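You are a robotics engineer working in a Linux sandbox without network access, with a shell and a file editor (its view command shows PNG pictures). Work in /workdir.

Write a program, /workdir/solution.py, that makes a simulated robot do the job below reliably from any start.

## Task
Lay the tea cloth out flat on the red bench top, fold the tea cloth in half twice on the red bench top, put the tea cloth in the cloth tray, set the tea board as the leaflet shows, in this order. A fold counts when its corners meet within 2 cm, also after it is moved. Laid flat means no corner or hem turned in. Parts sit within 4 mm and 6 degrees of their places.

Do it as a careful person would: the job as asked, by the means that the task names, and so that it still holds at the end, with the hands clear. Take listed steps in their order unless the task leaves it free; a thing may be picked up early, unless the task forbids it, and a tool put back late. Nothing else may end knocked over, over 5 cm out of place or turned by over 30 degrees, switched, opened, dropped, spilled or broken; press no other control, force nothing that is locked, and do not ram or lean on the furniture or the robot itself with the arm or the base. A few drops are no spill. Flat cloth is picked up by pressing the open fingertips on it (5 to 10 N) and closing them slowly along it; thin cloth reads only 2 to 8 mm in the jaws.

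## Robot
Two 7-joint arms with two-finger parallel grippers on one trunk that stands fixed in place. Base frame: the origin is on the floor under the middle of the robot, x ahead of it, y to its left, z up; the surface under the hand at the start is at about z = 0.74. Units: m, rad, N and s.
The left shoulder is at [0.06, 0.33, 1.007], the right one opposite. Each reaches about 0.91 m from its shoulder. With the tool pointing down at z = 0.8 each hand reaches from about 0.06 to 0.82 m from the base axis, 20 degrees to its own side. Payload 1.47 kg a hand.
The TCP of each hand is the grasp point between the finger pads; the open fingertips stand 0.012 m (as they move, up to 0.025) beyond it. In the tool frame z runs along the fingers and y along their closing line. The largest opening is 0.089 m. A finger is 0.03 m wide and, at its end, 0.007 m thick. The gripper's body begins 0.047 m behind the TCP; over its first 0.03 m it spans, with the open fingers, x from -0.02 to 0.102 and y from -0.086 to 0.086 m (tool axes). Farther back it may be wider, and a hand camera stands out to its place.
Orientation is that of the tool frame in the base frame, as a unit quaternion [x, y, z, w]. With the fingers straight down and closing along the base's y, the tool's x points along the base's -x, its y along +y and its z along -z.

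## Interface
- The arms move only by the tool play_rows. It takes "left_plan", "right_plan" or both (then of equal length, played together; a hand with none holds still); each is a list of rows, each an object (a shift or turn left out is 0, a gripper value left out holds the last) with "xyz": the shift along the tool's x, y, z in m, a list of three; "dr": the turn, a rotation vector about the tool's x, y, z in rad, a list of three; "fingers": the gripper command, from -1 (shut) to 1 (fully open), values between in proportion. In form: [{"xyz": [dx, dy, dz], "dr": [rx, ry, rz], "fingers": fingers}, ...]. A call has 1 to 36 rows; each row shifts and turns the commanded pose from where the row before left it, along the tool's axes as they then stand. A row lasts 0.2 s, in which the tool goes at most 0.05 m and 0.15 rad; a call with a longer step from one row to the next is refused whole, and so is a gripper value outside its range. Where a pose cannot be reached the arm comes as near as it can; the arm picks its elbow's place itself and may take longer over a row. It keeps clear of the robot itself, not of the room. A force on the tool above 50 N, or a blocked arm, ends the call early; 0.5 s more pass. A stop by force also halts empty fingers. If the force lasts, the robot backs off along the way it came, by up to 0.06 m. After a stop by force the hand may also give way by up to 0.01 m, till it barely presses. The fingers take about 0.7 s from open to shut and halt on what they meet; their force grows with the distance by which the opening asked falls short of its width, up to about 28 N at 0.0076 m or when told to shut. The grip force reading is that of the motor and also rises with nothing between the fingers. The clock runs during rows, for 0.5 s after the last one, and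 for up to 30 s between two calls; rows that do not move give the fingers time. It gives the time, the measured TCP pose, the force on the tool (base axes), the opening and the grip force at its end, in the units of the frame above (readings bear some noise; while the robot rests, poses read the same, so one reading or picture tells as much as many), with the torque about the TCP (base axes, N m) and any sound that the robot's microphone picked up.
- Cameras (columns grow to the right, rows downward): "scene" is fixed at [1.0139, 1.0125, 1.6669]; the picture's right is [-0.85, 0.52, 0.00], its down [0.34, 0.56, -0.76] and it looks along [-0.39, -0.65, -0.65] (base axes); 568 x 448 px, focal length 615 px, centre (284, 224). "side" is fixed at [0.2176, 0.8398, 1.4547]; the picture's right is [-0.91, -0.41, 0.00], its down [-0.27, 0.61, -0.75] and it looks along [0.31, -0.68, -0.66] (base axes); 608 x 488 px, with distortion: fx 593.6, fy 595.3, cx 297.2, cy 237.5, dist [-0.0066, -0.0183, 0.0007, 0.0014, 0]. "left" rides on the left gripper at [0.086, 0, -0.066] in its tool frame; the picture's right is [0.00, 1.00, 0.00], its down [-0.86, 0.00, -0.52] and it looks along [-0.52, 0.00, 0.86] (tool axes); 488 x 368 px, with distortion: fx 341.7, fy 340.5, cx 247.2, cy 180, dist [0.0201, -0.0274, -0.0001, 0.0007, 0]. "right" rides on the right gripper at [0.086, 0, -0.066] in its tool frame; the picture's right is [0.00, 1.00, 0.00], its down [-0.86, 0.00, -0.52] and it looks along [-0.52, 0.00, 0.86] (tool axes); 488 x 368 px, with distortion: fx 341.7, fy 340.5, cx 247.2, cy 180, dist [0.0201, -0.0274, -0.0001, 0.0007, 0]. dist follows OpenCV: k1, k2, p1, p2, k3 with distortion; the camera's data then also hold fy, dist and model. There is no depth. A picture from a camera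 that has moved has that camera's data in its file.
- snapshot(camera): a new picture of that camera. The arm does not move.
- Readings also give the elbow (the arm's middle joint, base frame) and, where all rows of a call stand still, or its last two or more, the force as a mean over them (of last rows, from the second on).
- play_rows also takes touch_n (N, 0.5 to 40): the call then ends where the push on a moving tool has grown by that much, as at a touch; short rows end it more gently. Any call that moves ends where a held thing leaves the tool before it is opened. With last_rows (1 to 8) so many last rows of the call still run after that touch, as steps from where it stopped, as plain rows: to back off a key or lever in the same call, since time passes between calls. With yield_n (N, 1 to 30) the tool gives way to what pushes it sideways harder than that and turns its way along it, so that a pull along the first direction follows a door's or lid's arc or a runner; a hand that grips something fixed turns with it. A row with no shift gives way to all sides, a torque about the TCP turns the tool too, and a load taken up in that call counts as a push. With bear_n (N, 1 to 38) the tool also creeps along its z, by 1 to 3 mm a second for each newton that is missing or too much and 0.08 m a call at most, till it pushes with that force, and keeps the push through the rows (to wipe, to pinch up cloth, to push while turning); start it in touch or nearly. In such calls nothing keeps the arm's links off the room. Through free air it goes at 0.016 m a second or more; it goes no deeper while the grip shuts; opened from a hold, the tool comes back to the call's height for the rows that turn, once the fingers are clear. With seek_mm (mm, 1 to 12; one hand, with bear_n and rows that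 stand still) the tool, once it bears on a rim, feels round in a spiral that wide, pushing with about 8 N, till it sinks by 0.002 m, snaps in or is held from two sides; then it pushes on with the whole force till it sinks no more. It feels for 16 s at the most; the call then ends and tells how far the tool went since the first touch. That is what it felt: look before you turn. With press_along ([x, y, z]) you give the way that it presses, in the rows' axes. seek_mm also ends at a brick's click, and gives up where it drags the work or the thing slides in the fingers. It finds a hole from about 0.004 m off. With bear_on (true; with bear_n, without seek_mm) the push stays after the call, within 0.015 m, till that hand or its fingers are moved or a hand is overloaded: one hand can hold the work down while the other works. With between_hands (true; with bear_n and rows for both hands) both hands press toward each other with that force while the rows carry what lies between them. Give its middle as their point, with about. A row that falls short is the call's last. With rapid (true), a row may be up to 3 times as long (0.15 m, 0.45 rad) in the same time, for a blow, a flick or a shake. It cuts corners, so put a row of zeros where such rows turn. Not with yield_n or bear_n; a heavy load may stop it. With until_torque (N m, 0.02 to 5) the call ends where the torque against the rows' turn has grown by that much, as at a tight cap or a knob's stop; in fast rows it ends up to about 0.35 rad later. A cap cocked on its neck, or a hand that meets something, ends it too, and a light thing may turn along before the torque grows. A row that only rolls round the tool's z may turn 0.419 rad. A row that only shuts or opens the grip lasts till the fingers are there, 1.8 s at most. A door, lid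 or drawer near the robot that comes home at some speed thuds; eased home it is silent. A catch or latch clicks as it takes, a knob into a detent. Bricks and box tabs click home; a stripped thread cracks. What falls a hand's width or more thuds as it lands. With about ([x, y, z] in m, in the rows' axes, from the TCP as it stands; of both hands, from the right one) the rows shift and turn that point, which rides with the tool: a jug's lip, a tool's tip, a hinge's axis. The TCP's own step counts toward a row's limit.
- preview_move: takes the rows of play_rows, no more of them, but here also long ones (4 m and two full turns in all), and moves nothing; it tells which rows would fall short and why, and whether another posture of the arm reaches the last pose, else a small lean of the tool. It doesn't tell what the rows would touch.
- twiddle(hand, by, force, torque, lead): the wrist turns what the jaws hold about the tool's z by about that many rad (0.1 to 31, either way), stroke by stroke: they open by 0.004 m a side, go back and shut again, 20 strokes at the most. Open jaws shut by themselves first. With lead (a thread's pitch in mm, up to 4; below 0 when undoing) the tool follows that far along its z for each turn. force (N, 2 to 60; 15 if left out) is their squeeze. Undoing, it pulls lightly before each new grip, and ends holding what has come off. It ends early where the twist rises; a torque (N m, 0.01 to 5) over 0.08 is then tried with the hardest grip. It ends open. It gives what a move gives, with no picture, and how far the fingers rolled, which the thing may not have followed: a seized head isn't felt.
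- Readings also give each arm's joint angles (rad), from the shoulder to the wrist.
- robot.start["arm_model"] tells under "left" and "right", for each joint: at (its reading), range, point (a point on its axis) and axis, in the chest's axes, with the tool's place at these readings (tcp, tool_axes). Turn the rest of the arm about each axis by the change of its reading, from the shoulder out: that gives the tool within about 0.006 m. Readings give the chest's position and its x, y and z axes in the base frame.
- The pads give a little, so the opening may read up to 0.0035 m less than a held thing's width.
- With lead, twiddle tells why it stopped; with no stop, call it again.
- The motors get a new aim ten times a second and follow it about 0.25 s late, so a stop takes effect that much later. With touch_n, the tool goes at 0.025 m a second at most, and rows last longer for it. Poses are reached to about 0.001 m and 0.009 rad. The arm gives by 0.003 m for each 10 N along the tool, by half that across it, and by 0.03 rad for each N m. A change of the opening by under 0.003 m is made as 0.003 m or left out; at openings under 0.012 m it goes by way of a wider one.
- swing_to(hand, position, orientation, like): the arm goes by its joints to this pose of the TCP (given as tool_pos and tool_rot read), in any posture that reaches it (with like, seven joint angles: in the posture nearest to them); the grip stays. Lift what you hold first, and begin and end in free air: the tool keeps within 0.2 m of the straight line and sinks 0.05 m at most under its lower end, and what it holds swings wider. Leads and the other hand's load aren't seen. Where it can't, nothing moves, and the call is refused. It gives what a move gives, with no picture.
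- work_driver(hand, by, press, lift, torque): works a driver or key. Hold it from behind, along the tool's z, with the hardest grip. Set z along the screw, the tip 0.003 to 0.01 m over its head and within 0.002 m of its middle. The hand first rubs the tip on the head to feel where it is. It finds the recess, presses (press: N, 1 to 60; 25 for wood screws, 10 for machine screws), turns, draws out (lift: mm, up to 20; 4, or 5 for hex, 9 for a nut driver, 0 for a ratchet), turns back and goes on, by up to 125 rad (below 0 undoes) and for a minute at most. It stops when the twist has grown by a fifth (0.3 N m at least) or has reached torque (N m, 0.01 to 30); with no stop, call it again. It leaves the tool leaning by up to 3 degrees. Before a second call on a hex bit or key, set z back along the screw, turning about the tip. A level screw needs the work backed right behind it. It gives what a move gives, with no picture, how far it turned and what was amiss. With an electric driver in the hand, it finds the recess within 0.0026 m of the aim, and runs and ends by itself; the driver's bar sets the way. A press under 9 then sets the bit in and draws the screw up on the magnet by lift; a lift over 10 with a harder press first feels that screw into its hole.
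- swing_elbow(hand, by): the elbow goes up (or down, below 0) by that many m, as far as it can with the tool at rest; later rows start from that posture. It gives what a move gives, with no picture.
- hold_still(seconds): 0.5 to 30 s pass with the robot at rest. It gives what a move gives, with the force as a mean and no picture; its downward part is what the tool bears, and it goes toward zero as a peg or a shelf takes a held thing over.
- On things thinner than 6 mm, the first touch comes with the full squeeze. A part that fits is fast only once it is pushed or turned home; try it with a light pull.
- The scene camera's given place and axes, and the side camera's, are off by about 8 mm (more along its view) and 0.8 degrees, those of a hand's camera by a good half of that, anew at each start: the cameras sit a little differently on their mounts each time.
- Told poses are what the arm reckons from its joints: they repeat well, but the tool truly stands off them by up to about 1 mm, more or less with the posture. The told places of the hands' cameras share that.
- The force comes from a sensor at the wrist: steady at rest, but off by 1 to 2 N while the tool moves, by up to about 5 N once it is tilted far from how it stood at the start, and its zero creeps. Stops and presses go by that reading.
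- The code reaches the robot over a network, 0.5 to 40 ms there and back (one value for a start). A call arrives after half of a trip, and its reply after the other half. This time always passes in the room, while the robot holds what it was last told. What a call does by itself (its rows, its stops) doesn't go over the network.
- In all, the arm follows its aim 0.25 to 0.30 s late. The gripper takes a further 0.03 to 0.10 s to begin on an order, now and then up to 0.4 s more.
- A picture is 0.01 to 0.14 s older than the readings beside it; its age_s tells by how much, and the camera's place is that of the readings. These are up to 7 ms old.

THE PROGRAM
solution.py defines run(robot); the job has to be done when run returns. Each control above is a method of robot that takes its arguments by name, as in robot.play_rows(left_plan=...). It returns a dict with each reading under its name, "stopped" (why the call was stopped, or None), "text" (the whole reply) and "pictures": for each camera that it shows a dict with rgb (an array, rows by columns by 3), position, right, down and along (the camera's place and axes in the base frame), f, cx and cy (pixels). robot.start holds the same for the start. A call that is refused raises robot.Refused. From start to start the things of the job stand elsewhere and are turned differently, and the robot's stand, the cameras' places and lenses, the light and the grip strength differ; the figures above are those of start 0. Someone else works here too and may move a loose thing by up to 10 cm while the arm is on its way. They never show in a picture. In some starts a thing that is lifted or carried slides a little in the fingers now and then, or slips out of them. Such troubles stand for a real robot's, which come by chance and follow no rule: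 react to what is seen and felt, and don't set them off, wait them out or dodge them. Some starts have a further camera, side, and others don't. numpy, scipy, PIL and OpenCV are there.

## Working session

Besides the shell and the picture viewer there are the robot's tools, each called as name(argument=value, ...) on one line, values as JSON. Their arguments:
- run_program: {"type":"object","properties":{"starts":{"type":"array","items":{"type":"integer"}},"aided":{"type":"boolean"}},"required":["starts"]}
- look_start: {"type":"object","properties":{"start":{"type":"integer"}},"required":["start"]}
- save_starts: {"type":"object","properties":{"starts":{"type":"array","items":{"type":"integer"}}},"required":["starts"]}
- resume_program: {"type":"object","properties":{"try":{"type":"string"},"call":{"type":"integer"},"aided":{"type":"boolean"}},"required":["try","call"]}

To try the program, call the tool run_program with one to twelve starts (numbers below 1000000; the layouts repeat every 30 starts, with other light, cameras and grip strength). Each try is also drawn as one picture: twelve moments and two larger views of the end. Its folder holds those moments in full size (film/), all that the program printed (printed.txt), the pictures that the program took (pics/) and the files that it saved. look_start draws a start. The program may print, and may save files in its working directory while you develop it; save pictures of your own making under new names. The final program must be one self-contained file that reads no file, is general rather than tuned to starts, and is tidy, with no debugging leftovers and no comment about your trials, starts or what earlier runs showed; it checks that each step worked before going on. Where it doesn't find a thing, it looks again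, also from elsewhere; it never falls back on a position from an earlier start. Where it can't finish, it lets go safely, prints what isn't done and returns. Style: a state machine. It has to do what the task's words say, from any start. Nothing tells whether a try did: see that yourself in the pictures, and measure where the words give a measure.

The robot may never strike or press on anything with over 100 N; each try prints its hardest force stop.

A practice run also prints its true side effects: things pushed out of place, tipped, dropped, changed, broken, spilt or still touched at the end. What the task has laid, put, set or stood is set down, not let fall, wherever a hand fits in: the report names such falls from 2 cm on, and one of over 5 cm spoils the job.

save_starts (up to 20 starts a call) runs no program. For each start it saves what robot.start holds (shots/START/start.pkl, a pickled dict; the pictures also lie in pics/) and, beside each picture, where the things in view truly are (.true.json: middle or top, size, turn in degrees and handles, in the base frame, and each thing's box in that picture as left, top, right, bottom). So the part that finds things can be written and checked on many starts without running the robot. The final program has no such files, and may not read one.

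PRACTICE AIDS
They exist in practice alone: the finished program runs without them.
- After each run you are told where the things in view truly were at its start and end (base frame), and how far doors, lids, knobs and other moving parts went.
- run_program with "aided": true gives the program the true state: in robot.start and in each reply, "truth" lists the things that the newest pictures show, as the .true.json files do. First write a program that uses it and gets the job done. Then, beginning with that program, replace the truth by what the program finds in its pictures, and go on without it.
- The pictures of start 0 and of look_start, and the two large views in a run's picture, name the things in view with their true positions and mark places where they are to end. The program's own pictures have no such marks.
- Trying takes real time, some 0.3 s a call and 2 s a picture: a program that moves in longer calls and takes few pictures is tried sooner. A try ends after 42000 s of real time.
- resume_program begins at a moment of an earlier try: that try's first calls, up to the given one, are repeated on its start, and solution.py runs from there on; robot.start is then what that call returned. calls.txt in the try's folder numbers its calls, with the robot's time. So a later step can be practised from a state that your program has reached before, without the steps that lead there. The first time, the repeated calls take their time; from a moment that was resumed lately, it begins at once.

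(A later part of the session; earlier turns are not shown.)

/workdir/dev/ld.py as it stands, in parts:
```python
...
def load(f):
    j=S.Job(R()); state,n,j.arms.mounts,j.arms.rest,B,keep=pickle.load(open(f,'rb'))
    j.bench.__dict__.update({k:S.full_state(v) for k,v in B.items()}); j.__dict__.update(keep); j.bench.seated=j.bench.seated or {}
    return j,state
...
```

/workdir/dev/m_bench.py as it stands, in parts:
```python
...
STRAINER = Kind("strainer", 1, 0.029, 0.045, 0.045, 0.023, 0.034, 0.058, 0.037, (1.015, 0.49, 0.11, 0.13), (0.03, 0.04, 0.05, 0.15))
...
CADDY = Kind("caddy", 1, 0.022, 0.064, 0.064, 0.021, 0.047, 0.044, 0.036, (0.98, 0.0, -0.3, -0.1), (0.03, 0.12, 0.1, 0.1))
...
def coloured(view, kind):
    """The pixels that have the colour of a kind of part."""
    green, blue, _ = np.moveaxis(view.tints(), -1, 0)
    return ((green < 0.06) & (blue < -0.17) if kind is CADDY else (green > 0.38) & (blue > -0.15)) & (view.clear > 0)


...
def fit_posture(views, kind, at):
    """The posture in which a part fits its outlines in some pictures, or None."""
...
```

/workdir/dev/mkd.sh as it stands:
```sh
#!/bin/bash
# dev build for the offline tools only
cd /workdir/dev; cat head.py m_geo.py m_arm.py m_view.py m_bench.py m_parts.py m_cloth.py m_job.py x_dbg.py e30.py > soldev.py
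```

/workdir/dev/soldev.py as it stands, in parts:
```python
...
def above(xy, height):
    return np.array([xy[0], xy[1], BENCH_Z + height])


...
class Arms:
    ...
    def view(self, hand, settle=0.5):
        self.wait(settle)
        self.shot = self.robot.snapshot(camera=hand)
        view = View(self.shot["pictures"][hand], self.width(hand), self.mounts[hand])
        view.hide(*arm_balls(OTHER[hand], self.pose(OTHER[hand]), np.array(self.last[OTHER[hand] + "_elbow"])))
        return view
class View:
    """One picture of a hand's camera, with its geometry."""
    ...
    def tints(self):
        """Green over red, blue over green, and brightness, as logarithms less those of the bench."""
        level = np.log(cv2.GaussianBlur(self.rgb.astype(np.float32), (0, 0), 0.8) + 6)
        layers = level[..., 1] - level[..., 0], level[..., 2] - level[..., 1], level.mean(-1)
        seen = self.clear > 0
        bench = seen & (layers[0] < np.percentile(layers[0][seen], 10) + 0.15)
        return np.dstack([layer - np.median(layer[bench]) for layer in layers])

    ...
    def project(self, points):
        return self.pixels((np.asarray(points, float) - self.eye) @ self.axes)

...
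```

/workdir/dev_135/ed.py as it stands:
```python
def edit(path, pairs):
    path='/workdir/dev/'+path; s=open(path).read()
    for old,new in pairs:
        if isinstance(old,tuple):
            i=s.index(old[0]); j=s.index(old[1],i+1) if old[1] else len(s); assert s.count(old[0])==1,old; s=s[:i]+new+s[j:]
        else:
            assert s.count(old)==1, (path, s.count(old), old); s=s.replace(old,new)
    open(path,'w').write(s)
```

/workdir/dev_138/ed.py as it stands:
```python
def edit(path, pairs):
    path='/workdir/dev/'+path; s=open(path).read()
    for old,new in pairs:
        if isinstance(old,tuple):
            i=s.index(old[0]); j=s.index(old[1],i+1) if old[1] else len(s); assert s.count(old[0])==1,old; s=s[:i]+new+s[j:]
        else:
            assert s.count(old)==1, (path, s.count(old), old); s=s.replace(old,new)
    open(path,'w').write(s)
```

run_program(starts=[660,661,662,663,664,665,666,668], aided=true)

```text
start 660: the program ran to its end; ended at 346 s after 227 calls; force stops 0; side effects: none; picture: runs/151_start660/film.png
truly, at the start (base frame, m): tea cloth middle [0.613, 0.03, 0.757], its own corners [[0.593, 0.125, 0.745], [0.565, 0.027, 0.741], [0.568, -0.066, 0.741], [0.719, 0.053, 0.741]], 29% lying open; red bench top top [0.725, 0.03, 0.74], turned -90.0 degrees; tray top [0.667, 0.33, 0.745], turned -78.0 degrees; tea board middle [0.428, 0.399, 0.751], turned -85.0 degrees; brewing pot middle [0.789, -0.32, 0.771], turned -50.0 degrees; leaf caddy middle [0.468, -0.125, 0.772], turned -96.0 degrees; tasting cup middle [0.495, -0.243, 0.759], turned -28.0 degrees; tasting cup middle [0.338, -0.113, 0.759], turned 161.0 degrees; tasting cup middle [0.583, -0.18, 0.759], turned -25.0 degrees; tasting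 cup middle [0.595, -0.495, 0.759], turned -45.0 degrees; tea strainer middle [0.736, -0.121, 0.762], turned 23.0 degrees; pot lid middle [0.415, -0.363, 0.755], turned -73.0 degrees; cloth tray middle [0.667, 0.33, 0.749], turned -78.0 degrees
truly, at the end (base frame, m): tea cloth middle [0.613, 0.03, 0.757], its own corners [[0.593, 0.125, 0.745], [0.565, 0.027, 0.741], [0.568, -0.066, 0.741], [0.719, 0.053, 0.741]], 29% lying open; red bench top top [0.725, 0.03, 0.74], turned -90.0 degrees; tray top [0.667, 0.33, 0.745], turned -78.0 degrees; tea board middle [0.428, 0.399, 0.751], turned -85.0 degrees; brewing pot middle [0.789, -0.32, 0.771], turned -50.0 degrees; leaf caddy middle [0.474, 0.053, 0.772], turned 136.0 degrees; tasting cup middle [0.495, -0.243, 0.759], turned -28.0 degrees; tasting cup middle [0.338, -0.113, 0.759], turned 161.0 degrees; tasting cup middle [0.583, -0.18, 0.759], turned -25.0 degrees; tasting cup middle [0.595, -0.495, 0.759], turned -45.0 degrees; tea strainer middle [0.736, -0.121, 0.762], turned 23.0 degrees; pot lid middle [0.415, -0.363, 0.755], turned -73.0 degrees

start 661: the program ran to its end; ended at 299 s after 203 calls; force stops 0; side effects: none; picture: runs/151_start661/film.png
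truly, at the start (base frame, m): tea cloth middle [0.559, 0.227, 0.76], its own corners [[0.513, 0.313, 0.742], [0.502, 0.216, 0.742], [0.499, 0.16, 0.741], [0.644, 0.213, 0.741]], 24% lying open; red bench top top [0.675, 0.28, 0.74], turned -90.0 degrees; tray top [0.628, 0.624, 0.745], turned -96.0 degrees; tea board middle [0.4, 0.598, 0.751], turned -91.0 degrees; brewing pot middle [0.352, 0.044, 0.771], turned -131.0 degrees; leaf caddy middle [0.545, 0.119, 0.772], turned 142.0 degrees; tasting cup middle [0.385, 0.386, 0.759], turned 25.0 degrees; tasting cup middle [0.429, -0.111, 0.759], turned -3.0 degrees; tasting cup middle [0.518, -0.26, 0.759], turned 180.0 degrees; tasting cup middle [0.628, -0.046, 0.759], turned -149.0 degrees; tea strainer middle [0.575, 0.03, 0.762], turned 90.0 degrees; pot lid middle [0.382, 0.156, 0.755], turned -10.0 degrees; cloth tray middle [0.628, 0.624, 0.749], turned -96.0 degrees
truly, at the end (base frame, m): tea cloth middle [0.559, 0.227, 0.76], its own corners [[0.513, 0.313, 0.742], [0.502, 0.216, 0.742], [0.499, 0.16, 0.741], [0.644, 0.213, 0.741]], 24% lying open; red bench top top [0.675, 0.28, 0.74], turned -90.0 degrees; tray top [0.628, 0.624, 0.745], turned -96.0 degrees; tea board middle [0.4, 0.598, 0.751], turned -91.0 degrees; brewing pot middle [0.352, 0.044, 0.771], turned -131.0 degrees; leaf caddy middle [0.545, 0.119, 0.772], turned 142.0 degrees; tasting cup middle [0.56, 0.359, 0.759], turned 127.0 degrees; tasting cup middle [0.429, -0.111, 0.759], turned -3.0 degrees; tasting cup middle [0.518, -0.26, 0.759], turned 180.0 degrees; tasting cup middle [0.628, -0.046, 0.759], turned -149.0 degrees; tea strainer middle [0.575, 0.03, 0.762], turned 90.0 degrees; pot lid middle [0.382, 0.156, 0.755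], turned -10.0 degrees; cloth tray middle [0.628, 0.624, 0.749], turned -96.0 degrees

start 662: the program ran to its end; ended at 312 s after 202 calls; force stops 0; side effects: none; picture: runs/151_start662/film.png
truly, at the start (base frame, m): tea cloth middle [0.424, 0.334, 0.759], its own corners [[0.407, 0.413, 0.743], [0.387, 0.328, 0.741], [0.393, 0.232, 0.741], [0.518, 0.34, 0.741]], 22% lying open; red bench top top [0.575, 0.28, 0.74], turned -90.0 degrees; tray top [0.554, 0.641, 0.745], turned -116.0 degrees; tea board middle [0.299, 0.61, 0.751], turned -94.0 degrees; brewing pot middle [0.317, 0.136, 0.771], turned -165.0 degrees; leaf caddy middle [0.346, -0.098, 0.772], turned -159.0 degrees; tasting cup middle [0.232, 0.026, 0.759], turned -165.0 degrees; tasting cup middle [0.417, 0.095, 0.759], turned 100.0 degrees; tasting cup middle [0.251, -0.13, 0.759], turned 33.0 degrees; tasting cup middle [0.302, 0.021, 0.759], turned -10.0 degrees; tea strainer middle [0.578, -0.057, 0.762], turned 58.0 degrees; pot lid middle [0.278, 0.4, 0.755], turned -163.0 degrees; cloth tray middle [0.554, 0.641, 0.749], turned -116.0 degrees
truly, at the end (base frame, m): tea cloth middle [0.424, 0.334, 0.759], its own corners [[0.407, 0.413, 0.743], [0.387, 0.328, 0.741], [0.393, 0.232, 0.741], [0.518, 0.34, 0.741]], 22% lying open; red bench top top [0.575, 0.28, 0.74], turned -90.0 degrees; tray top [0.554, 0.641, 0.745], turned -116.0 degrees; tea board middle [0.299, 0.61, 0.751], turned -94.0 degrees; brewing pot middle [0.317, 0.136, 0.771], turned -165.0 degrees; leaf caddy middle [0.478, 0.484, 0.772], turned 24.0 degrees; tasting cup middle [0.232, 0.026, 0.759], turned -165.0 degrees; tasting cup middle [0.417, 0.095, 0.759], turned 100.0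 degrees; tasting cup middle [0.251, -0.13, 0.759], turned 33.0 degrees; tasting cup middle [0.302, 0.021, 0.759], turned -10.0 degrees; tea strainer middle [0.578, -0.057, 0.762], turned 58.0 degrees; pot lid middle [0.278, 0.4, 0.755], turned -163.0 degrees; cloth tray middle [0.554, 0.641, 0.749], turned -116.0 degrees

start 663: the program ran to its end; ended at 321 s after 206 calls; force stops 0; side effects: none; picture: runs/151_start663/film.png
truly, at the start (base frame, m): tea cloth middle [0.581, 0.277, 0.766], its own corners [[0.568, 0.375, 0.744], [0.535, 0.293, 0.751], [0.517, 0.187, 0.741], [0.652, 0.271, 0.741]], 21% lying open; red bench top top [0.675, 0.28, 0.74], turned -90.0 degrees; tray top [0.723, 0.614, 0.745], turned -78.0 degrees; tea board middle [0.407, 0.604, 0.751], turned -90.0 degrees; brewing pot middle [0.487, 0.114, 0.771], turned -87.0 degrees; leaf caddy middle [0.696, -0.099, 0.772], turned -10.0 degrees; tasting cup middle [0.35, -0.161, 0.759], turned -19.0 degrees; tasting cup middle [0.388, -0.045, 0.759], turned 15.0 degrees; tasting cup middle [0.557, -0.007, 0.759], turned 154.0 degrees; tasting cup middle [0.513, -0.114, 0.759], turned -148.0 degrees; tea strainer middle [0.603, -0.194, 0.762], turned 83.0 degrees; pot lid middle [0.392, 0.145, 0.755], turned -109.0 degrees; leaflet middle [0.752, 0.214, 0.873], turned -91.0 degrees
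truly, at the end (base frame, m): tea cloth middle [0.581, 0.277, 0.766], its own corners [[0.568, 0.375, 0.744], [0.535, 0.293, 0.751], [0.517, 0.187, 0.741], [0.652, 0.271, 0.741]], 21% lying open; red bench top top [0.675, 0.28, 0.74], turned -90.0 degrees; tray top [0.723, 0.614, 0.745], turned -78.0 degrees; tea board middle [0.407, 0.604, 0.751], turned -90.0 degrees; brewing pot middle [0.487, 0.114, 0.771], turned -87.0 degrees; leaf caddy middle [0.696, -0.099, 0.772], turned -10.0 degrees; tasting cup middle [0.35, -0.161, 0.759], turned -19.0 degrees; tasting cup middle [0.56, 0.539, 0.759], turned -178.0 degrees; tasting cup middle [0.557, -0.007, 0.759], turned 154.0 degrees; tasting cup middle [0.513, -0.114, 0.759], turned -148.0 degrees; tea strainer middle [0.603, -0.194, 0.762], turned 83.0 degrees; pot lid middle [0.392, 0.145, 0.755], turned -109.0 degrees

start 664: the program ran to its end; ended at 350 s after 226 calls; force stops 0; side effects: none; picture: runs/151_start664/film.png
truly, at the start (base frame, m): tea cloth middle [0.512, -0.081, 0.756], its own corners [[0.51, 0.021, 0.741], [0.454, -0.047, 0.744], [0.437, -0.14, 0.741], [0.605, -0.126, 0.741]], 27% lying open; red bench top top [0.625, -0.07, 0.74], turned -90.0 degrees; tray top [0.699, 0.259, 0.745], turned -92.0 degrees; tea board middle [0.334, 0.207, 0.751], turned 79.0 degrees; brewing pot middle [0.441, -0.252, 0.771], turned -2.0 degrees; leaf caddy middle [0.265, -0.307, 0.772], turned -83.0 degrees; tasting cup middle [0.608, -0.369, 0.759], turned 133.0 degrees; tasting cup middle [0.276, -0.528, 0.759], turned 102.0 degrees; tasting cup middle [0.648, -0.234, 0.759], turned 61.0 degrees; tasting cup middle [0.465, -0.417, 0.759], turned -126.0 degrees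; tea strainer middle [0.348, -0.268, 0.762], turned -31.0 degrees; pot lid middle [0.578, -0.532, 0.755], turned 126.0 degrees
truly, at the end (base frame, m): tea cloth middle [0.512, -0.081, 0.756], its own corners [[0.51, 0.021, 0.741], [0.454, -0.047, 0.744], [0.437, -0.14, 0.741], [0.605, -0.126, 0.741]], 27% lying open; red bench top top [0.625, -0.07, 0.74], turned -90.0 degrees; tray top [0.699, 0.259, 0.745], turned -92.0 degrees; tea board middle [0.334, 0.207, 0.751], turned 79.0 degrees; brewing pot middle [0.357, -0.061, 0.771], turned -120.0 degrees; leaf caddy middle [0.265, -0.307, 0.772], turned -83.0 degrees; tasting cup middle [0.608, -0.369, 0.759], turned 133.0 degrees; tasting cup middle [0.276, -0.528, 0.759], turned 102.0 degrees; tasting cup middle [0.648, -0.234, 0.759], turned 61.0 degrees; tasting cup middle [0.465, -0.417, 0.759], turned -126.0 degrees; tea strainer middle [0.348, -0.268, 0.762], turned -31.0 degrees; pot lid middle [0.578, -0.532, 0.755], turned 126.0 degrees

start 665: the program ran to its end; ended at 322 s after 218 calls; force stops 0; side effects: none; picture: runs/151_start665/film.png
truly, at the start (base frame, m): tea cloth middle [0.573, 0.291, 0.756], its own corners [[0.555, 0.385, 0.747], [0.529, 0.293, 0.741], [0.51, 0.202, 0.741], [0.673, 0.295, 0.741]], 30% lying open; red bench top top [0.675, 0.28, 0.74], turned -90.0 degrees; tray top [0.64, 0.519, 0.745], turned -81.0 degrees; tea board middle [0.405, 0.591, 0.751], turned -94.0 degrees; brewing pot middle [0.52, 0.038, 0.771], turned -34.0 degrees; leaf caddy middle [0.507, -0.207, 0.772], turned -29.0 degrees; tasting cup middle [0.378, 0.143, 0.759], turned 106.0 degrees; tasting cup middle [0.688, 0.05, 0.759], turned -54.0 degrees; tasting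 cup middle [0.392, -0.092, 0.759], turned -167.0 degrees; tasting cup middle [0.519, -0.049, 0.759], turned -100.0 degrees; tea strainer middle [0.646, -0.054, 0.762], turned -55.0 degrees; pot lid middle [0.642, 0.194, 0.755], turned -4.0 degrees; cloth tray middle [0.64, 0.519, 0.749], turned -81.0 degrees
truly, at the end (base frame, m): tea cloth middle [0.573, 0.291, 0.756], its own corners [[0.555, 0.385, 0.747], [0.529, 0.293, 0.741], [0.51, 0.202, 0.741], [0.673, 0.295, 0.741]], 30% lying open; red bench top top [0.675, 0.28, 0.74], turned -90.0 degrees; tray top [0.64, 0.519, 0.745], turned -81.0 degrees; tea board middle [0.405, 0.591, 0.751], turned -94.0 degrees; brewing pot middle [0.52, 0.038, 0.771], turned -34.0 degrees; leaf caddy middle [0.507, -0.207, 0.772], turned -29.0 degrees; tasting cup middle [0.378, 0.143, 0.759], turned 106.0 degrees; tasting cup middle [0.688, 0.05, 0.759], turned -54.0 degrees; tasting cup middle [0.392, -0.092, 0.759], turned -167.0 degrees; tasting cup middle [0.519, -0.049, 0.759], turned -100.0 degrees; tea strainer middle [0.527, 0.117, 0.766], turned -159.0 degrees; pot lid middle [0.642, 0.194, 0.755], turned -4.0 degrees; leaflet middle [0.888, 0.221, 0.873], turned -91.0 degrees; cloth tray middle [0.64, 0.519, 0.749], turned -81.0 degrees
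wake: the grip on the strainer is not right

start 666: the program ran to its end; ended at 433 s after 286 calls; force stops 0; side effects: none; picture: runs/151_start666/film.png
truly, at the start (base frame, m): tea cloth middle [0.676, 0.258, 0.758], its own corners [[0.63, 0.337, 0.748], [0.624, 0.245, 0.741], [0.65, 0.155, 0.741], [0.764, 0.299, 0.741]], 26% lying open; red bench top top [0.775, 0.23, 0.74], turned -90.0 degrees; tray top [0.775, 0.59, 0.745], turned -93.0 degrees; tea board middle [0.491, 0.565, 0.751], turned -93.0 degrees; brewing pot middle [0.536, 0.004, 0.771], turned -94.0 degrees; leaf caddy middle [0.66, -0.177, 0.772], turned -104.0 degrees; tasting cup middle [0.456, 0.228, 0.759], turned 170.0 degrees; tasting cup middle [0.505, 0.102, 0.759], turned 127.0 degrees; tasting cup middle [0.448, -0.082, 0.759], turned -120.0 degrees; tasting cup middle [0.713, 0.022, 0.759], turned 70.0 degrees; tea strainer middle [0.531, -0.151, 0.762], turned 78.0 degrees; pot lid middle [0.487, 0.324, 0.755], turned 27.0 degrees
truly, at the end (base frame, m): tea cloth middle [0.676, 0.258, 0.758], its own corners [[0.63, 0.337, 0.748], [0.624, 0.245, 0.741], [0.65, 0.155, 0.741], [0.764, 0.299, 0.741]], 26% lying open; red bench top top [0.775, 0.23, 0.74], turned -90.0 degrees; tray top [0.775, 0.59, 0.745], turned -93.0 degrees; tea board middle [0.491, 0.565, 0.751], turned -93.0 degrees; brewing pot middle [0.536, 0.004, 0.771], turned -94.0 degrees; leaf caddy middle [0.558, 0.196, 0.772], turned -160.0 degrees; tasting cup middle [0.456, 0.228, 0.759], turned 170.0 degrees; tasting cup middle [0.505, 0.102, 0.759], turned 127.0 degrees; tasting cup middle [0.448, -0.082, 0.759], turned -120.0 degrees; tasting cup middle [0.713, 0.022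, 0.759], turned 70.0 degrees; tea strainer middle [0.531, -0.151, 0.762], turned 78.0 degrees; pot lid middle [0.487, 0.324, 0.755], turned 27.0 degrees
wake: the grip on the caddy is not right

start 668: the program ran to its end; ended at 383 s after 245 calls; force stops 0; side effects: none; picture: runs/151_start668/film.png
truly, at the start (base frame, m): tea cloth middle [0.501, 0.036, 0.759], its own corners [[0.471, 0.122, 0.746], [0.45, 0.027, 0.741], [0.454, -0.044, 0.741], [0.579, 0.053, 0.741]], 21% lying open; red bench top top [0.625, 0.03, 0.74], turned -90.0 degrees; tray top [0.669, 0.295, 0.745], turned -107.0 degrees; tea board middle [0.349, 0.399, 0.751], turned -97.0 degrees; brewing pot middle [0.374, -0.094, 0.771], turned 120.0 degrees; leaf caddy middle [0.332, -0.394, 0.772], turned 180.0 degrees; tasting cup middle [0.463, -0.182, 0.759], turned -103.0 degrees; tasting cup middle [0.66, -0.232, 0.759], turned 76.0 degrees; tasting cup middle [0.59, -0.337, 0.759], turned 146.0 degrees; tasting cup middle [0.279, -0.298, 0.759], turned 82.0 degrees; tea strainer middle [0.574, -0.449, 0.762], turned 20.0 degrees; pot lid middle [0.448, -0.303, 0.755], turned -93.0 degrees; cloth tray middle [0.669, 0.295, 0.749], turned -107.0 degrees
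truly, at the end (base frame, m): tea cloth middle [0.501, 0.036, 0.759], its own corners [[0.471, 0.122, 0.746], [0.45, 0.027, 0.741], [0.454, -0.044, 0.741], [0.579, 0.053, 0.741]], 21% lying open; red bench top top [0.625, 0.03, 0.74], turned -90.0 degrees; tray top [0.669, 0.295, 0.745], turned -107.0 degrees; tea board middle [0.349, 0.399, 0.751], turned -97.0 degrees; brewing pot middle [0.374, -0.094, 0.771], turned 120.0 degrees; leaf caddy middle [0.522, 0.169, 0.772], turned 10.0 degrees; tasting cup middle [0.463, -0.182, 0.759], turned -103.0 degrees; tasting cup middle [0.66, -0.232, 0.759], turned 76.0 degrees; tasting cup middle [0.59, -0.337, 0.759], turned 146.0 degrees; tasting cup middle [0.279, -0.298, 0.759], turned 82.0 degrees; tea strainer middle [0.574, -0.449, 0.762], turned 20.0 degrees; pot lid middle [0.448, -0.303, 0.755], turned -93.0 degrees
```

```bash
cd /workdir; cp solution_146.py solution.py; for d in runs/15?_start66?; do echo "== $d"; grep -v "ELBOW\|straighten\|hover\|carry\|^zone\|^clock" $d/log.txt | cut -c1-200 | tail -16; done
```

```text
== runs/151_start660
> wake call 0 t .0 wall 0
survey 8 0
> survey call 82 t 124.5 wall 140
survey 7 0
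survey 7 0
> raise_part call 161 t 238.7 wall 274
posture caddy [.485 .068 .761 4.161 1.54 ] misfit .8
   true ([.485 .067 .762] 90 -32.0)
raising left [.475 .05  .774 7.303 .236 .383] [.471 .052 .794 3.87  .746 .666]
> survey call 188 t 296.0 wall 325
survey 8 0
> set_board call 227 t 345.9 wall 381
== runs/151_start661
> wake call 0 t .0 wall 0
survey 8 0
> survey call 76 t 112.5 wall 131
survey 7 0
survey 7 0
> raise_part call 143 t 201.7 wall 236
posture cup [.561 .357 .758 1.892 1.248] misfit .7
   true ([.562 .357 .758] 69 -30.0)
raising left [ .556  .371  .774  5.034  .142 -.427] [ .557  .37   .778  1.902  .259 -.755]
> survey call 169 t 254.0 wall 284
survey 8 0
> set_board call 203 t 298.6 wall 334
== runs/151_start662
> wake call 0 t .0 wall 0
survey 8 0
> survey call 76 t 123.5 wall 138
survey 7 0
survey 7 0
> raise_part call 143 t 217.8 wall 251
posture caddy [.324 .605 .783 2.363 1.594] misfit 1.4
   true ([.324 .607 .784] 90 -135.0)
raising left [ .31   .619  .796  5.505  .32  -.316] [ .473  .49   .794  2.185  .576 -.817]
> survey call 169 t 271.1 wall 298
survey 8 0
> set_board call 202 t 311.7 wall 345
== runs/151_start663
> wake call 0 t .0 wall 0
survey 8 0
WOUND [-.412 -.197  1.285]
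> survey call 78 t 131.3 wall 151
survey 7 0
survey 7 0
> raise_part call 145 t 225.0 wall 264
posture cup [.429 .6   .78  2.958 1.249] misfit 1.1
   true ([.429 .6 .78] 69 65.0)
raising left [ .417  .602  .797  6.099  .295 -.055] [ .553  .549  .776  2.239  .588 -.745]
> survey call 173 t 280.2 wall 316
survey 8 0
> set_board call 206 t 321.4 wall 363
== runs/151_start664
> wake call 0 t .0 wall 0
survey 8 0
> survey call 82 t 126.8 wall 130
survey 7 0
survey 7 0
> raise_part call 161 t 238.4 wall 256
posture pot [ .375 -.065  .769  3.575  1.56 ] misfit 1.1
   true ([.374 -.066 .769] 90 115.0)
raising left [ .357 -.074  .78   6.717  .408  .189] [ .35  -.064  .792  3.526  .927  .375]
> survey call 187 t 298.4 wall 311
survey 8 0
> set_board call 226 t 350.0 wall 368
== runs/151_start665
> wake call 0 t .0 wall 0
survey 8 0
width .0
TROUBLE the grip on the strainer is not right [ .644 -.055  .847] [ .491 -.454  1.08 ] call 63
> wake call 66 t 99.7 wall 112
survey 8 0
> survey call 142 t 211.1 wall 231
survey 7 0
survey 7 0
> raise_part call 209 t 305.7 wall 336
posture strainer [.525 .118 .762 4.749 .107] misfit 7.6
   true ([.527 .117 .766] 82 -159.0)
> set_board call 218 t 322.2 wall 351
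== runs/151_start666
width .0
TROUBLE the grip on the caddy is not right [.42 .58 1.08] [ .662 -.177  .849] call 63
> wake call 66 t 93.3 wall 108
survey 8 0
relay caddy right [ .584 -.231] [ .44 -.16]
  caddy [ .585 -.23 ] seen lean .00 twists .0 .2 (array([ 2.  -.6]) 0 [.74 .804]) t 169.8
> survey call 161 t 240.1 wall 255
survey 7 0
survey 7 0
> raise_part call 227 t 333.4 wall 362
posture caddy [.558 .198 .761 3.79  1.534] misfit 1.0
   true ([.558 .199 .762] 90 -53.0)
raising left [.542 .186 .775 6.931 .359 .272] [.554 .189 .794 4.187 .501 .865]
> survey call 253 t 389.9 wall 413
survey 8 0
> set_board call 286 t 433.2 wall 456
== runs/151_start668
> wake call 0 t .0 wall 0
survey 8 0
relay caddy right [ .333 -.392] [ .34 -.22]
> survey call 100 t 164.8 wall 162
survey 7 0
survey 7 0
> raise_part call 179 t 278.1 wall 293
posture caddy [.52  .153 .761 1.2   1.587] misfit 1.1
   true ([.52 .153 .762] 90 159.0)
raising left [ .527  .172  .773  4.342 -.163 -.419] [ .521  .172  .794  1.488 -.083 -.997]
> survey call 205 t 330.6 wall 341
survey 8 0
> set_board call 245 t 383.2 wall 398
```

```bash
cd /workdir/dev; ./mkd.sh > /dev/null; cat > t3.py <<'EOF'
from ld import *
V, name, at = pickle.load(open(glob.glob('/workdir/runs/151_start665/fallen*.pkl')[0], 'rb'))
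ims = []
for d in V:
    v = S.View.__new__(S.View); v.__dict__.update(d)
    c = v.project(S.above(at, 0.03)).astype(int).clip([110, 110], [378, 258])
    im = v.rgb[..., ::-1].copy(); m = S.coloured(v, S.STRAINER)
    im2 = im.copy(); im2[m] = (0, 255, 0)
    ims.append(np.vstack([cv2.resize(i[c[1]-110:c[1]+110, c[0]-110:c[0]+110], None, fx=1.5, fy=1.5) for i in (im, im2)]))
cv2.imwrite('/workdir/view/a.png', np.hstack(ims))
EOF
python3 t3.py; ls ../runs/151_start660/film | tail -4
```

```text
clock 20:24:05
08_191s.png
09_260s.png
10_305s.png
11_346s.png
```

View /workdir/view/a.png

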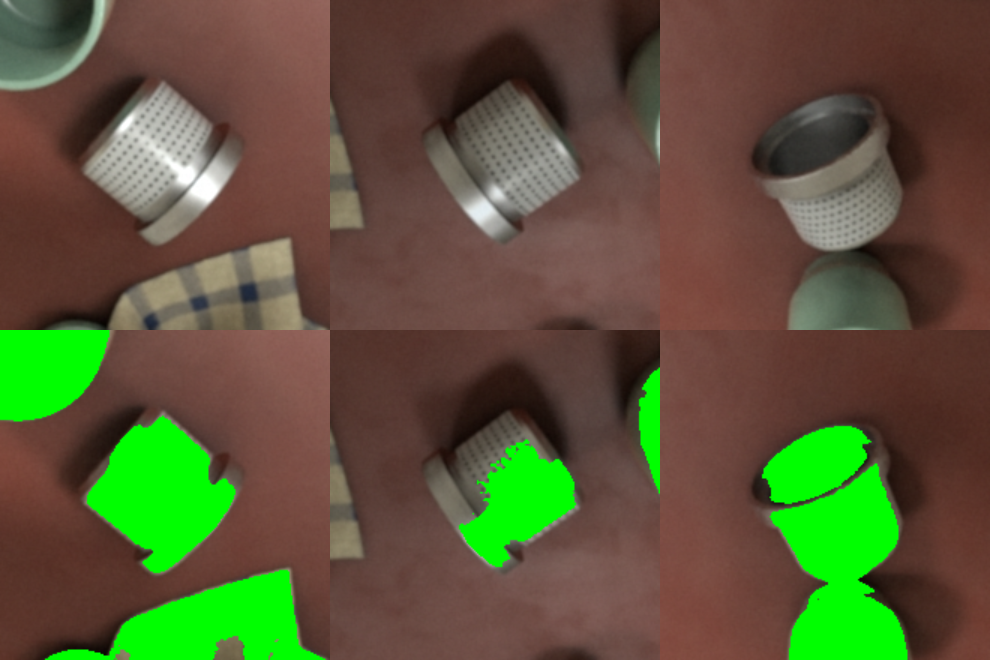

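```bash
cd /workdir/dev; cat > /tmp/ed1.py <<'EOF'
from ed import edit
edit('m_bench.py', [
('''    return ((green < 0.06) & (blue < -0.17) if kind is CADDY else (green > 0.38) & (blue > -0.15)) & (view.clear > 0)
''', '''    if kind is CADDY:
        return (green < 0.06) & (blue < -0.17) & (view.clear > 0)
    least, most = (0.17, 0.6) if kind is STRAINER else (0.38, np.inf)
    return (green > least) & (green < most) & (blue > -0.15) & (view.clear > 0)
'''),
])
EOF
PYTHONPATH=$PYTHONPATH:. python3 /tmp/ed1.py; ./mkd.sh >/dev/null; cat >> t3.py <<'EOF'
W = []
for d in V:
    v = S.View.__new__(S.View); v.__dict__.update(d); W.append(v)
print(S.fit_posture(W, S.STRAINER, at))
for v in W:
    t = v.tints(); c = v.project([.527, .117, .766]).astype(int); p = t[c[1]-30:c[1]+30, c[0]-30:c[0]+30].reshape(-1, 3)
    print(np.percentile(p[:, 0], [5, 25, 50, 75, 95]), np.percentile(p[:, 1], [5, 25, 50, 75, 95]))
EOF
python3 t3.py
```

```text
clock 20:26:14
posture strainer [.526 .116 .769 1.785 1.431] misfit 2.4
[0.526 0.116 0.769 1.785 1.431]
[0.436 0.471 0.476 0.479 0.484] [0.07  0.113 0.124 0.13  0.155]
[0.298 0.361 0.386 0.402 0.41 ] [-0.021  0.006  0.034  0.068  0.082]
[0.358 0.435 0.462 0.478 0.489] [0.026 0.041 0.077 0.101 0.115]
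```

View /workdir/view/a.png

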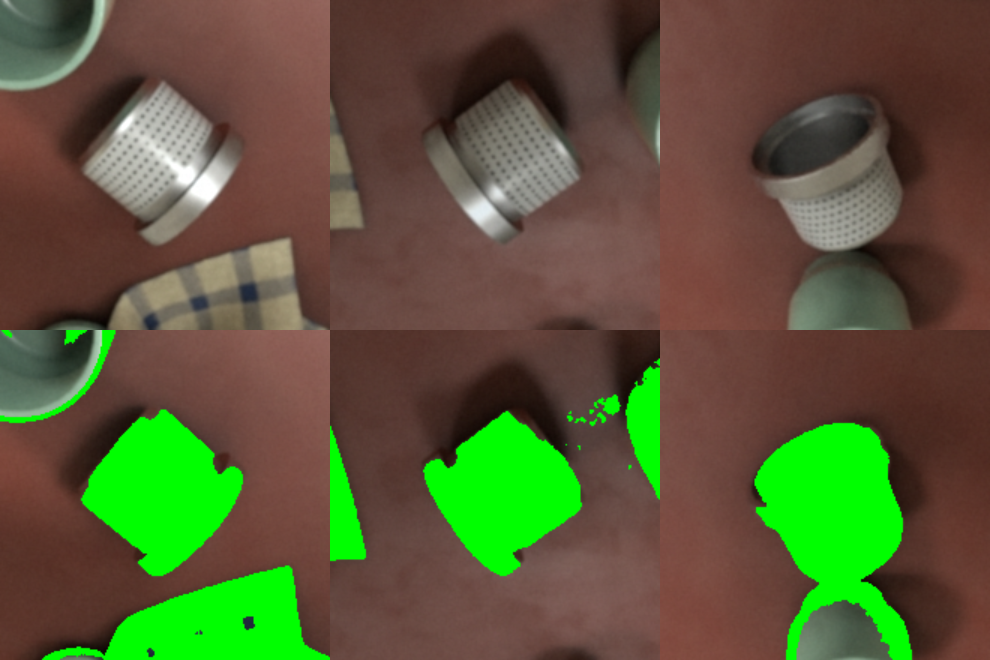

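```bash
cd /workdir/dev; sed -i 's/(0.17, 0.6) if kind is STRAINER/(0.21, 0.6) if kind is STRAINER/' m_bench.py; ./mkd.sh >/dev/null; python3 t3.py | sed -n 2p; sed -n 330,640p m_cloth.py
```

```text
posture strainer [.526 .115 .77  1.788 1.427] misfit 3.3

    def holds(self, hand):
        return 0.0006 < self.arms.width(hand) < 0.012

    def let_go(self):
        """Lays down whatever hangs from the hands, and takes them away."""
        arms, zone = self.arms, self.bench.zone
        holders = [hand for hand in HANDS if self.holds(hand) and arms.tip(hand)[2] > BENCH_Z + 0.04]
        away = [hand for hand in HANDS if hand not in holders and norm(arms.pose(hand)[:3] - arms.rest[hand][:3]) > 0.03]
        for hand in away:
            arms.grip([hand], np.clip(arms.width(hand) + 0.02, 0.05, OPEN))
        for hand in sorted(away, key=lambda hand: -arms.pose(hand)[0]):
            arms.shift([hand], [0, 0, max(BENCH_Z + 0.16 - arms.pose(hand)[2], 0)], step=0.02, rapid=False)
            arms.park([hand])
        if holders:
            arms.move({hand: [tips_at(hand, zone + [far, SIDE[hand] * 0.1], high, arms.pose(hand)[3])
                              for far, high in ((0.05, 0.3), (0.02, 0.15), (-0.1, 0.03))] for hand in holders}, step=0.03, rapid=False)
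            arms.grip(holders, 0.05)
            arms.shift(holders, [0, 0, 0.05], step=0.02, rapid=False)
            self.retire(holders)

    def grip_yaw(self, hand, place, way, turn=None):
        """The yaw for jaws that close along a way; with a turn, they are to lay out the cloth afterwards."""
        ends = [] if turn is None else [self.bench.zone + [x, SIDE[hand] * 0.15] for x in (-0.15, 0.15)]
        changes = np.array([0] + [turn + easy_yaw(hand, place) - easy_yaw(hand, end) for end in ends])

        def cost(yaw):
            strain = abs(twist(hand, place, yaw) + changes).max()
            facing = heading(yaw + (turn or 0))
            distances, heights = self.bench.surroundings(place - 0.09 * heading(yaw))
            return (max(strain, 2.2) + 10 * max(strain - 2.8, 0) + max(facing[1] * SIDE[hand], 0) + 0.05 * facing[0]
                    + 100 * max(0.045 - distances[heights > 0.07].min(), 0))
        return min((angle_of(way) + PI / 2, angle_of(way) - PI / 2), key=cost)

    def strain(self, places, yaws, splayed=False):
        """How hard it is for both hands to work at these places at once."""
        gap = min(arm_gap({hand: tips_at(hand, places[hand], z, yaws[hand], splayed * splay(hand, across(heading(yaws[hand])))) for hand in HANDS})
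                  for z in (0, 0.12))
        return 10 * sum(max(reach(hand, places[hand]) - 0.66, 0) for hand in HANDS) + 100 * max(-0.003 - gap, 0)

    def pinch(self, grips, width, lead=1.0, lift=0.025, splayed=False):
        """Gathers a pleat. Each hand's grip is the place of its outer finger, the way to its inner
        finger and its yaw; with a lead of 1 the inner finger stays put, with 0 both move alike."""
        arms = self.arms
        ways = {}
        for hand, (place, inward, yaw) in grips.items():
            middle = place + inward * (width / 2 + 0.0035)
            lean = level_lean(hand, middle, yaw, splayed * splay(hand, inward))
            ways[hand] = [pose_at(hand, above(middle, z), yaw, lean, tip_length(width)) for z in (0.12, 0.035)]
        arms.cross(ways, width=width)
        for hand in grips:
            arms.shift([hand], [0, 0, BENCH_Z - 0.008 - arms.tip(hand)[2]], step=0.005, touch_n=3)
        self.inward.update({hand: rotation(arms.pose(hand)).T @ np.r_[grips[hand][1], 0] for hand in grips})
        self.slide_jaws(grips, np.r_[np.arange(width, 0.0125, -0.006), 0], lead, 9)
        arms.shift(grips, [0, 0, lift], step=0.0125, rapid=False)
        dbg(st, arms, "held", grips)
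        if not all(self.holds(hand) for hand in grips):
            self.unpinch(grips, width, lead)
            raise Trouble("the pinch holds no cloth")

    def slide_jaws(self, hands, widths, lead, force):
        plans = {hand: [{}, {}] + [{"fingers": finger_command(new), "xyz": (self.inward[hand] * lead * (old - new) / 2).tolist()}
                                   for old, new in zip(widths, widths[1:])] + [{}] for hand in hands}
        self.arms.play(plans, bear_n=force)

    def unpinch(self, hands, width=PLEAT, lead=1.0, floor=0.002):
        """Presses the pleats down and draws them out again."""
        arms = self.arms
        arms.move({hand: arms.pose(hand) + [0, 0, BENCH_Z + floor - arms.tip(hand)[2], 0, 0, 0] for hand in hands}, step=0.01)
        self.slide_jaws(hands, np.r_[0.003, np.arange(0.012, width + 0.008, 0.006)], lead, 6)
        arms.shift(hands, [0, 0, 0.04], step=0.02, rapid=False)

    def slip_off(self, hand, width, *then):
        """Opens a hand a little and draws it back along its fingers."""
        arms = self.arms
        arms.grip([hand], width)
        pose = arms.pose(hand)
        arms.move({hand: [pose - np.r_[0.033 * rotation(pose)[:, 2], 0, 0, 0], *then]}, step=0.02)


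class Spreader(Cloth):
    """Gets the cloth to lie flat."""

    def take_up(self, sight, bearing):
        """Takes the cloth by the top of a heap, or else by a pleat of its upper layer on one side, and lifts it. Returns the hand."""
        arms = self.arms
        top, place = (points[np.argmax(points @ heading(bearing))] for points in (sight.core, sight.inner))
        hand = "left" if reach("left", place) < max(reach("right", place), 0.62) else "right"
        way = across(unit(place - SHOULDER[hand][:2]))
        yaw = self.grip_yaw(hand, place, way)
        if sight.open_share() < 0.6 and sight.dent() > 0.02:
            arms.move({hand: [tips_at(hand, top, z, yaw) for z in (0.13, 0.075)]}, width=0.04)
            arms.move({hand: tips_at(hand, top, 0.02, yaw)}, step=0.005, touch_n=2)
            arms.grip([hand], 0)
            dbg(st, arms, "ridge", [hand])
            if not self.holds(hand):
                arms.grip([hand], 0.06)
        if not self.holds(hand):
            self.pinch({hand: (place - 0.025 * way, way, yaw)}, 0.043, 0)
            if sight.is_stack() and arms.width(hand) > 0.0036:
                self.unpinch([hand], 0.043, 0)
                self.pinch({hand: (place - 0.0215 * way, way, yaw)}, 0.036, 0)
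        arms.move({hand: tips_at(hand, arms.tip(hand), 0.42, yaw)}, step=0.03)
        return hand

    def put_down(self, hand, place, spread):
        """Lets down what hangs from a hand, drawing it out by so much to either side of a place."""
        spots = [(place + [0, SIDE[hand] * spread * share], high) for share, high in ((-0.7, 0.42), (-0.7, 0.32), (0.2, 0.15), (1, 0.03))]
        self.arms.move({hand: [tips_at(hand, spot, high, easy_yaw(hand, place)) for spot, high in spots]}, step=0.03)
        self.arms.grip([hand], 0.05)
        self.lift_off([hand])

    def stretch(self, most):
        arms = self.arms
        apart = arms.tip("left") - arms.tip("right")
        arms.move({hand: arms.pose(hand) + np.r_[SIDE[hand] * unit(apart) * (most - norm(apart)) / 2, 0, 0, 0] for hand in HANDS},
                  step=0.005, touch_n=1.5)
        dbg(log, "stretch", norm(apart), norm(arms.tip("left") - arms.tip("right")))
        return norm(arms.tip("left") - arms.tip("right"))

    def lay_pair(self, trail):
        """Lifts the hem that both hands hold, squares it to the robot and lays it down, trailing to +x or -x.
        Trailing to -x, the bench's edge scrapes out what is turned under."""
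        arms, zone = self.arms, self.bench.zone
        apart = (arms.tip("left") - arms.tip("right"))[:2]
        middle = (arms.tip("left") + arms.tip("right"))[:2] / 2
        turn, most = wrap(PI / 2 - angle_of(apart)), norm(apart) + 0.03
        yaws = {hand: arms.pose(hand)[3] for hand in HANDS}

        def both(centre, high, span, done, lean):
            line, homeward = heading(angle_of(apart) + done * turn), np.interp(centre[0], [0.15, 0.33], [0.8, 0]) * (high > 0.15)
            return {hand: tips_at(hand, centre + SIDE[hand] * line * span / 2, high, yaws[hand] + done * turn,
                                  splay(hand, line) - SIDE[hand] * lean * line - [homeward, 0]) for hand in HANDS}

        def follow(stages, step):
            arms.move({hand: [stage[hand] for stage in stages] for hand in HANDS}, step=step)

        def crowding(end):
            places = [end + [0, SIDE[hand] * (most + 0.06) / 2] for hand in HANDS]
            return max(0.025 - self.bench.surroundings(places)[0].min(), 0)

        x = max(zone[0] - trail * (CLOTH_SIDE / 2 - HEM_INSET), 0.28)
        end = min((np.array([x, zone[1] + shift]) for shift in (0, 0.02, -0.02, 0.04, -0.04, 0.06, -0.06)), key=crowding)
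        room = self.bench.far - 0.03 - end[0] if trail > 0 else end[0] - 0.2
        track = lay_track(0.285, np.clip(room - 0.31, 0.01, 0.05))
        if trail < 0 and end[0] - self.bench.near < 0.42:
            track = scrape_track(end[0] - self.bench.near)
        start, top = end + [trail * track[0][0], 0], track[0][1] + 0.02
        span = min(norm(apart) - 0.005, 0.29)
        lifted = middle + 0.6 * (zone - middle)
        follow([both(middle, 0.08, span, 0, 0.1), both(lifted, top, span, 0, 0.2)]
               + [both(lifted + done * (start - lifted), top, span, done, 0.2) for done in (0.25, 0.5, 0.75, 1)], 0.035)
        span = self.stretch(most) - 0.004
        follow([both(end + [trail * far, 0], high, span, 1, 0.2 * min(high / 0.1, 1)) for far, high in track[:-1]]
               + [both(end, 0.028, span, 1, 0), both(end, 0.006, span - 0.03, 1, 0)], 0.03)

    def drag(self, ways, width):
        """Presses each hand on the cloth at the first of its poses, and takes it through the others."""
        arms = self.arms
        arms.cross({hand: [way[0] + [0, 0, z, 0, 0, 0] for z in (0.14, 0.05)] for hand, way in ways.items()}, width=width)
        for hand in ways:
            arms.shift([hand], [0, 0, -0.063], step=0.005, touch_n=3)
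        dbg(st, arms, "pressed", list(ways))
        if max(arms.tip(hand)[2] for hand in ways) > BENCH_Z + 0.025:
            raise Trouble("something hard lies under the cloth")
        arms.move({hand: way + np.array([0, 0, arms.pose(hand)[2] - way[0][2], 0, 0, 0]) for hand, way in ways.items()}, step=0.015, bear_n=5)
        dbg(st, arms, "drawn", list(ways))
        self.lift_off(list(ways))

    def slide_way(self, sight, points, way, most):
        """The poses, by hand, for sliding the cloth by the foremost of some points as far as there is room, and how far that is."""
        offsets = points - sight.centre
        place = points[np.argmax(offsets @ way - 0.7 * abs(offsets @ across(way)))]
        runs = np.linspace(0, max(most, 0), int(abs(most) / 0.02) + 2)
        outlines = sight.edge[::8] + runs[:, None, None] * way
        room = np.minimum(self.bench.surroundings(outlines)[0].min(-1), self.bench.inset(outlines))
        free = (room > np.minimum(room[0] - 0.002, 0.008)).all(1)
        options = []
        for hand, turn in product(HANDS, (0, 0.8, -0.8, 1.5, -1.5)):
            places = place + runs[:, None] * way
            poses = np.array([tips_at(hand, at, 0.003, easy_yaw(hand, places.mean(0)) + turn) for at in places])
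            gaps = self.bench.gaps(poses, 0.03)
            count = max(np.argmin(np.r_[free & (gaps > 0.007) & (abs(reach(hand, places) - 0.505) < 0.225), False]), 1)
            options.append((runs[count - 1] + min(gaps[:count].min(), 0.02) - 0.05 * abs(reach(hand, places).mean() - 0.47) - 0.003 * abs(turn),
                            {hand: poses[:count]}, runs[count - 1]))
        return max(options, key=lambda option: option[0])[1:]

    def slide_heap(self, sight, place):
        """Slides the cloth as it lies to a place. Returns whether the way was free."""
        by = place - sight.centre
        ways, run = self.slide_way(sight, sight.core, unit(by), norm(by))
        dbg(log, "slide", by, run)
        if run > 0.03:
            self.drag(ways, 0.03)
        return run > 0.03

    def shift_heap(self, sight):
        """Slides the cloth off a part or away from what stands by it, or else lifts it away."""
        bench, covered = self.bench, self.bench.covered()
        goal, most = (3 * sight.centre - 2 * covered[0].at, 0.09) if covered else (bench.zone, 0.16)
        options = [(way, *self.slide_way(sight, sight.core, way, most)) for way in FAN[::2]]
        _, ways, run = max(options, key=lambda option: 2 * option[2] - norm(sight.centre + option[2] * option[0] - goal))
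        dbg(log, "shift", run)
        if run > 0.07:
            self.drag(ways, 0.03)
            return
        places = bench.zone + np.mgrid[-0.1:0.11:0.02, -0.2:0.21:0.02].reshape(2, -1).T
        room = np.min([bench.surroundings(places)[0].min(-1), bench.inset(places), norm(places - sight.centre)], axis=0)
        self.put_down(self.take_up(sight, 0), places[np.argmax(room)], 0)

    def tow(self, sight, tried):
        """Slides the cloth away from a blunt corner or a short side, so that what is turned under rolls out.
        It favours ways that were not tried lately, and returns the one it took, or None."""
        middle = sight.quad.mean(0)
        blunt = np.clip((sight.cuts - 0.006) / 0.012, 0, 1.5)
        short = np.clip((CLOTH_SIDE - norm(sight.middles - np.roll(sight.middles, 2, 0))) / 0.02, 0, 1.5)
        options = []
        for start, need in zip([*sight.quad, *sight.middles], [*blunt, *(short + 0.4 * (blunt + np.roll(blunt, 1)))]):
            way, off = unit(middle - start), sight.centre - self.bench.zone
            ways, run = self.slide_way(sight, sight.inner, way, np.sqrt(max(TOW_RANGE ** 2 - (off @ across(way)) ** 2, 0)) - off @ way)
            if run > 0.05:
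                options.append(((need + 0.4) * min(run, 0.11) / (1 + 3 * sum(max(way @ old - 0.5, 0) * 2 for old in tried)), way, ways, run))
        if not options:
            return None
        _, way, ways, run = max(options, key=lambda option: option[0])
        dbg(log, "tow", way, run, list(ways), "blunt", blunt, "short", short)
        self.drag(ways, 0.03)
        return way

    def pair_ways(self, tracks):
        """The cost and each hand's poses for pressing on the cloth along its track, turning with the line between the hands."""
        def way(hand, offset):
            poses = []
            for at, line in zip(tracks[hand], tracks[OTHER[hand]] - tracks[hand]):
                yaw, lean = angle_of(line) + offset, np.interp(norm(line), [0.1, 0.14, 0.17, 0.26], [0.45, 0.3, 0.3, 0.01]) * unit(line)
                lean = tips_at(hand, at, 0, yaw, lean + 0.6 * splay(hand, unit(line)))[4:]
                poses.append(tips_at(hand, at + 0.027 * lean, 0.003, yaw, lean))
            twists = np.unwrap([twist(hand, pose, pose[3]) for pose in poses])
            return (0.3 * abs(offset) + 10 * max(abs(twists).max() - 2.6, 0) + 5 * max(norm(poses[0][4:]) - 0.5, 0)
                    + 1000 * max(0.012 - self.bench.gaps(poses, 0.014).min(), 0)), np.array(poses)

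        options = []
        for pair in product(*[sorted((way(hand, offset) for offset in np.linspace(-2, 2, 9)), key=lambda option: option[0])[:4] for hand in HANDS]):
            costs, ways = zip(*pair)
            gap = min(arm_gap(dict(zip(HANDS, poses))) for poses in zip(*ways))
            options.append((sum(costs) + 300 * max(-gap, 0), dict(zip(HANDS, ways))))
        return min(options, key=lambda option: option[0])

    def draw_ways(self, leader, corner, spot, body):
        """The cost and the poses for drawing a hem straight and square to the robot, with one hand at its corner.
        The other follows at a spot of the hem as far as there is room, so that what is rolled under behind it comes out."""
        bench, outward = self.bench, np.array([0, SIDE[leader]])
        turn = wrap(angle_of(outward) - angle_of(corner - spot))
        front = across(outward) * np.sign(across(corner - spot) @ (spot - body))
        wanted = spot + 0.07 * outward + front * max((corner - spot) @ front, -0.015)
        shares = np.linspace(0, 1, 7)
        spans = np.maximum(np.interp(shares, [0, 0.4, 1], [0, 0.19, 0.22]), norm(corner - spot))
        ends = bench.zone + np.mgrid[-0.11:0.12:0.02, -0.2:0.21:0.02].reshape(2, -1).T
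        ahead = ends + (spans[-1] + 0.03) * outward
        free = (bench.surroundings(ahead)[0].min(1) > 0.04) & (bench.inset(ahead) > 0) & ((ahead - bench.zone) @ outward < 0.29)
        track = np.linspace(spot, ends[np.argmin(norm((ends - wanted) * [0.7, 1]) + ~free)], len(shares))
        lines = [span * turned(unit(corner - spot), share * turn) for share, span in zip(shares, spans)]
        cost, ways = self.pair_ways({OTHER[leader]: track, leader: track + lines})
        return cost + 0.5 * abs(turn) + (front[0] < 0), ways

    def scrape_ways(self, sight, tuck, leader, inset):
        """The cost and the poses for sliding a tuck out over the bench's edge and back, and how far that leaves the cloth turned.
        An edge of no depth is only turned to the front. The inset brings the hand at the far side nearer, where room is short."""
        bench, side = self.bench, SIDE[leader]
        depth = min(np.clip(tuck.depth, 0.02, 0.07), np.ptp(sight.edge @ tuck.outward) - 0.21)
        offsets = sight.inner - sight.centre
        front = offsets[np.argmin(norm(sight.inner - tuck.at + (depth + 0.032) * tuck.outward))]
        aside = side * across(tuck.outward)
        back = offsets[np.argmin(offsets @ tuck.outward + 0.5 * abs(offsets @ aside - max(front @ aside, 0) - 0.03))]
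        back = back + inset * unit(front - back)
        turn = side * PI / 2 + wrap(side * PI / 2 - angle_of(tuck.outward))
        square = turn - wrap(4 * (sight.weave + turn - 0.4 * side)) / 4 - 0.4 * side
        stages = np.linspace(np.r_[sight.centre, 0], np.r_[bench.zone, turn], int(abs(turn) / 0.3) + 2)
        if tuck.depth:
            out, home = [bench.near + 0.017 - turned(front, turn)[0], bench.zone[1], turn], bench.zone + [0.02 + depth / 2, 0]
            stages = np.vstack([stages, out, np.linspace(np.r_[home, turn], np.r_[home, square], 4)])
        cost, ways = self.pair_ways({hand: np.array([stage[:2] + turned(offset, stage[2]) for stage in stages])
                                     for hand, offset in ((leader, front), (OTHER[leader], back))})
        return cost + 0.5 * abs(turn) + 30 * inset, ways, stages[-1, 2]

    def scrape(self, sight, tried):
        """Lets the bench's edge open what is turned under, or first turns it within reach. Returns the ways tried, as they face afterwards."""
        worst = sight.tucks(tried)[0]
        aside = across(worst.outward) * np.sign(worst.outward[1])
        for tuck in (worst, Tuck(sight.centre + aside * 0.15, aside, 0), Tuck(sight.centre - aside * 0.15, -aside, 0)):
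            cost, ways, turn = min((self.scrape_ways(sight, tuck, *how) for how in product(HANDS, (0, 0.035, 0.07))), key=lambda option: option[0])
            dbg(log, "scrape %.1f depth %.3f cost %.2f turn %.2f" % (angle_of(tuck.outward), tuck.depth, cost, turn))
            if cost < 6:
                self.drag(ways, 0.014)
                return [turned(way, turn) for way in tried + [tuck.outward] * (tuck is worst)]
        return tried + [worst.outward]

    def draw_hem(self, sight, skip):
        """Presses on both ends of a hem and draws it straight, skipping so many of the likelier ones. Returns whether it had room."""
        pairs = sight.slack_hems()[:4]
        pairs = dbg(pick_pairs, self, sight, pairs, skip)
        for pair in pairs[skip:] + pairs[:skip]:
            cost, ways = min((self.draw_ways(leader, *pair, sight.centre) for leader in HANDS), key=lambda option: option[0])
            dbg(log, "draw cost %.2f" % cost)
            if cost < 5:
                self.drag(ways, 0.014)
                return True
        return False

    def lay_by(self, hem, trail):
        """How hard it is to pinch both ends of a hem and to square it to the robot, so that the cloth trails along x; and how."""
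```

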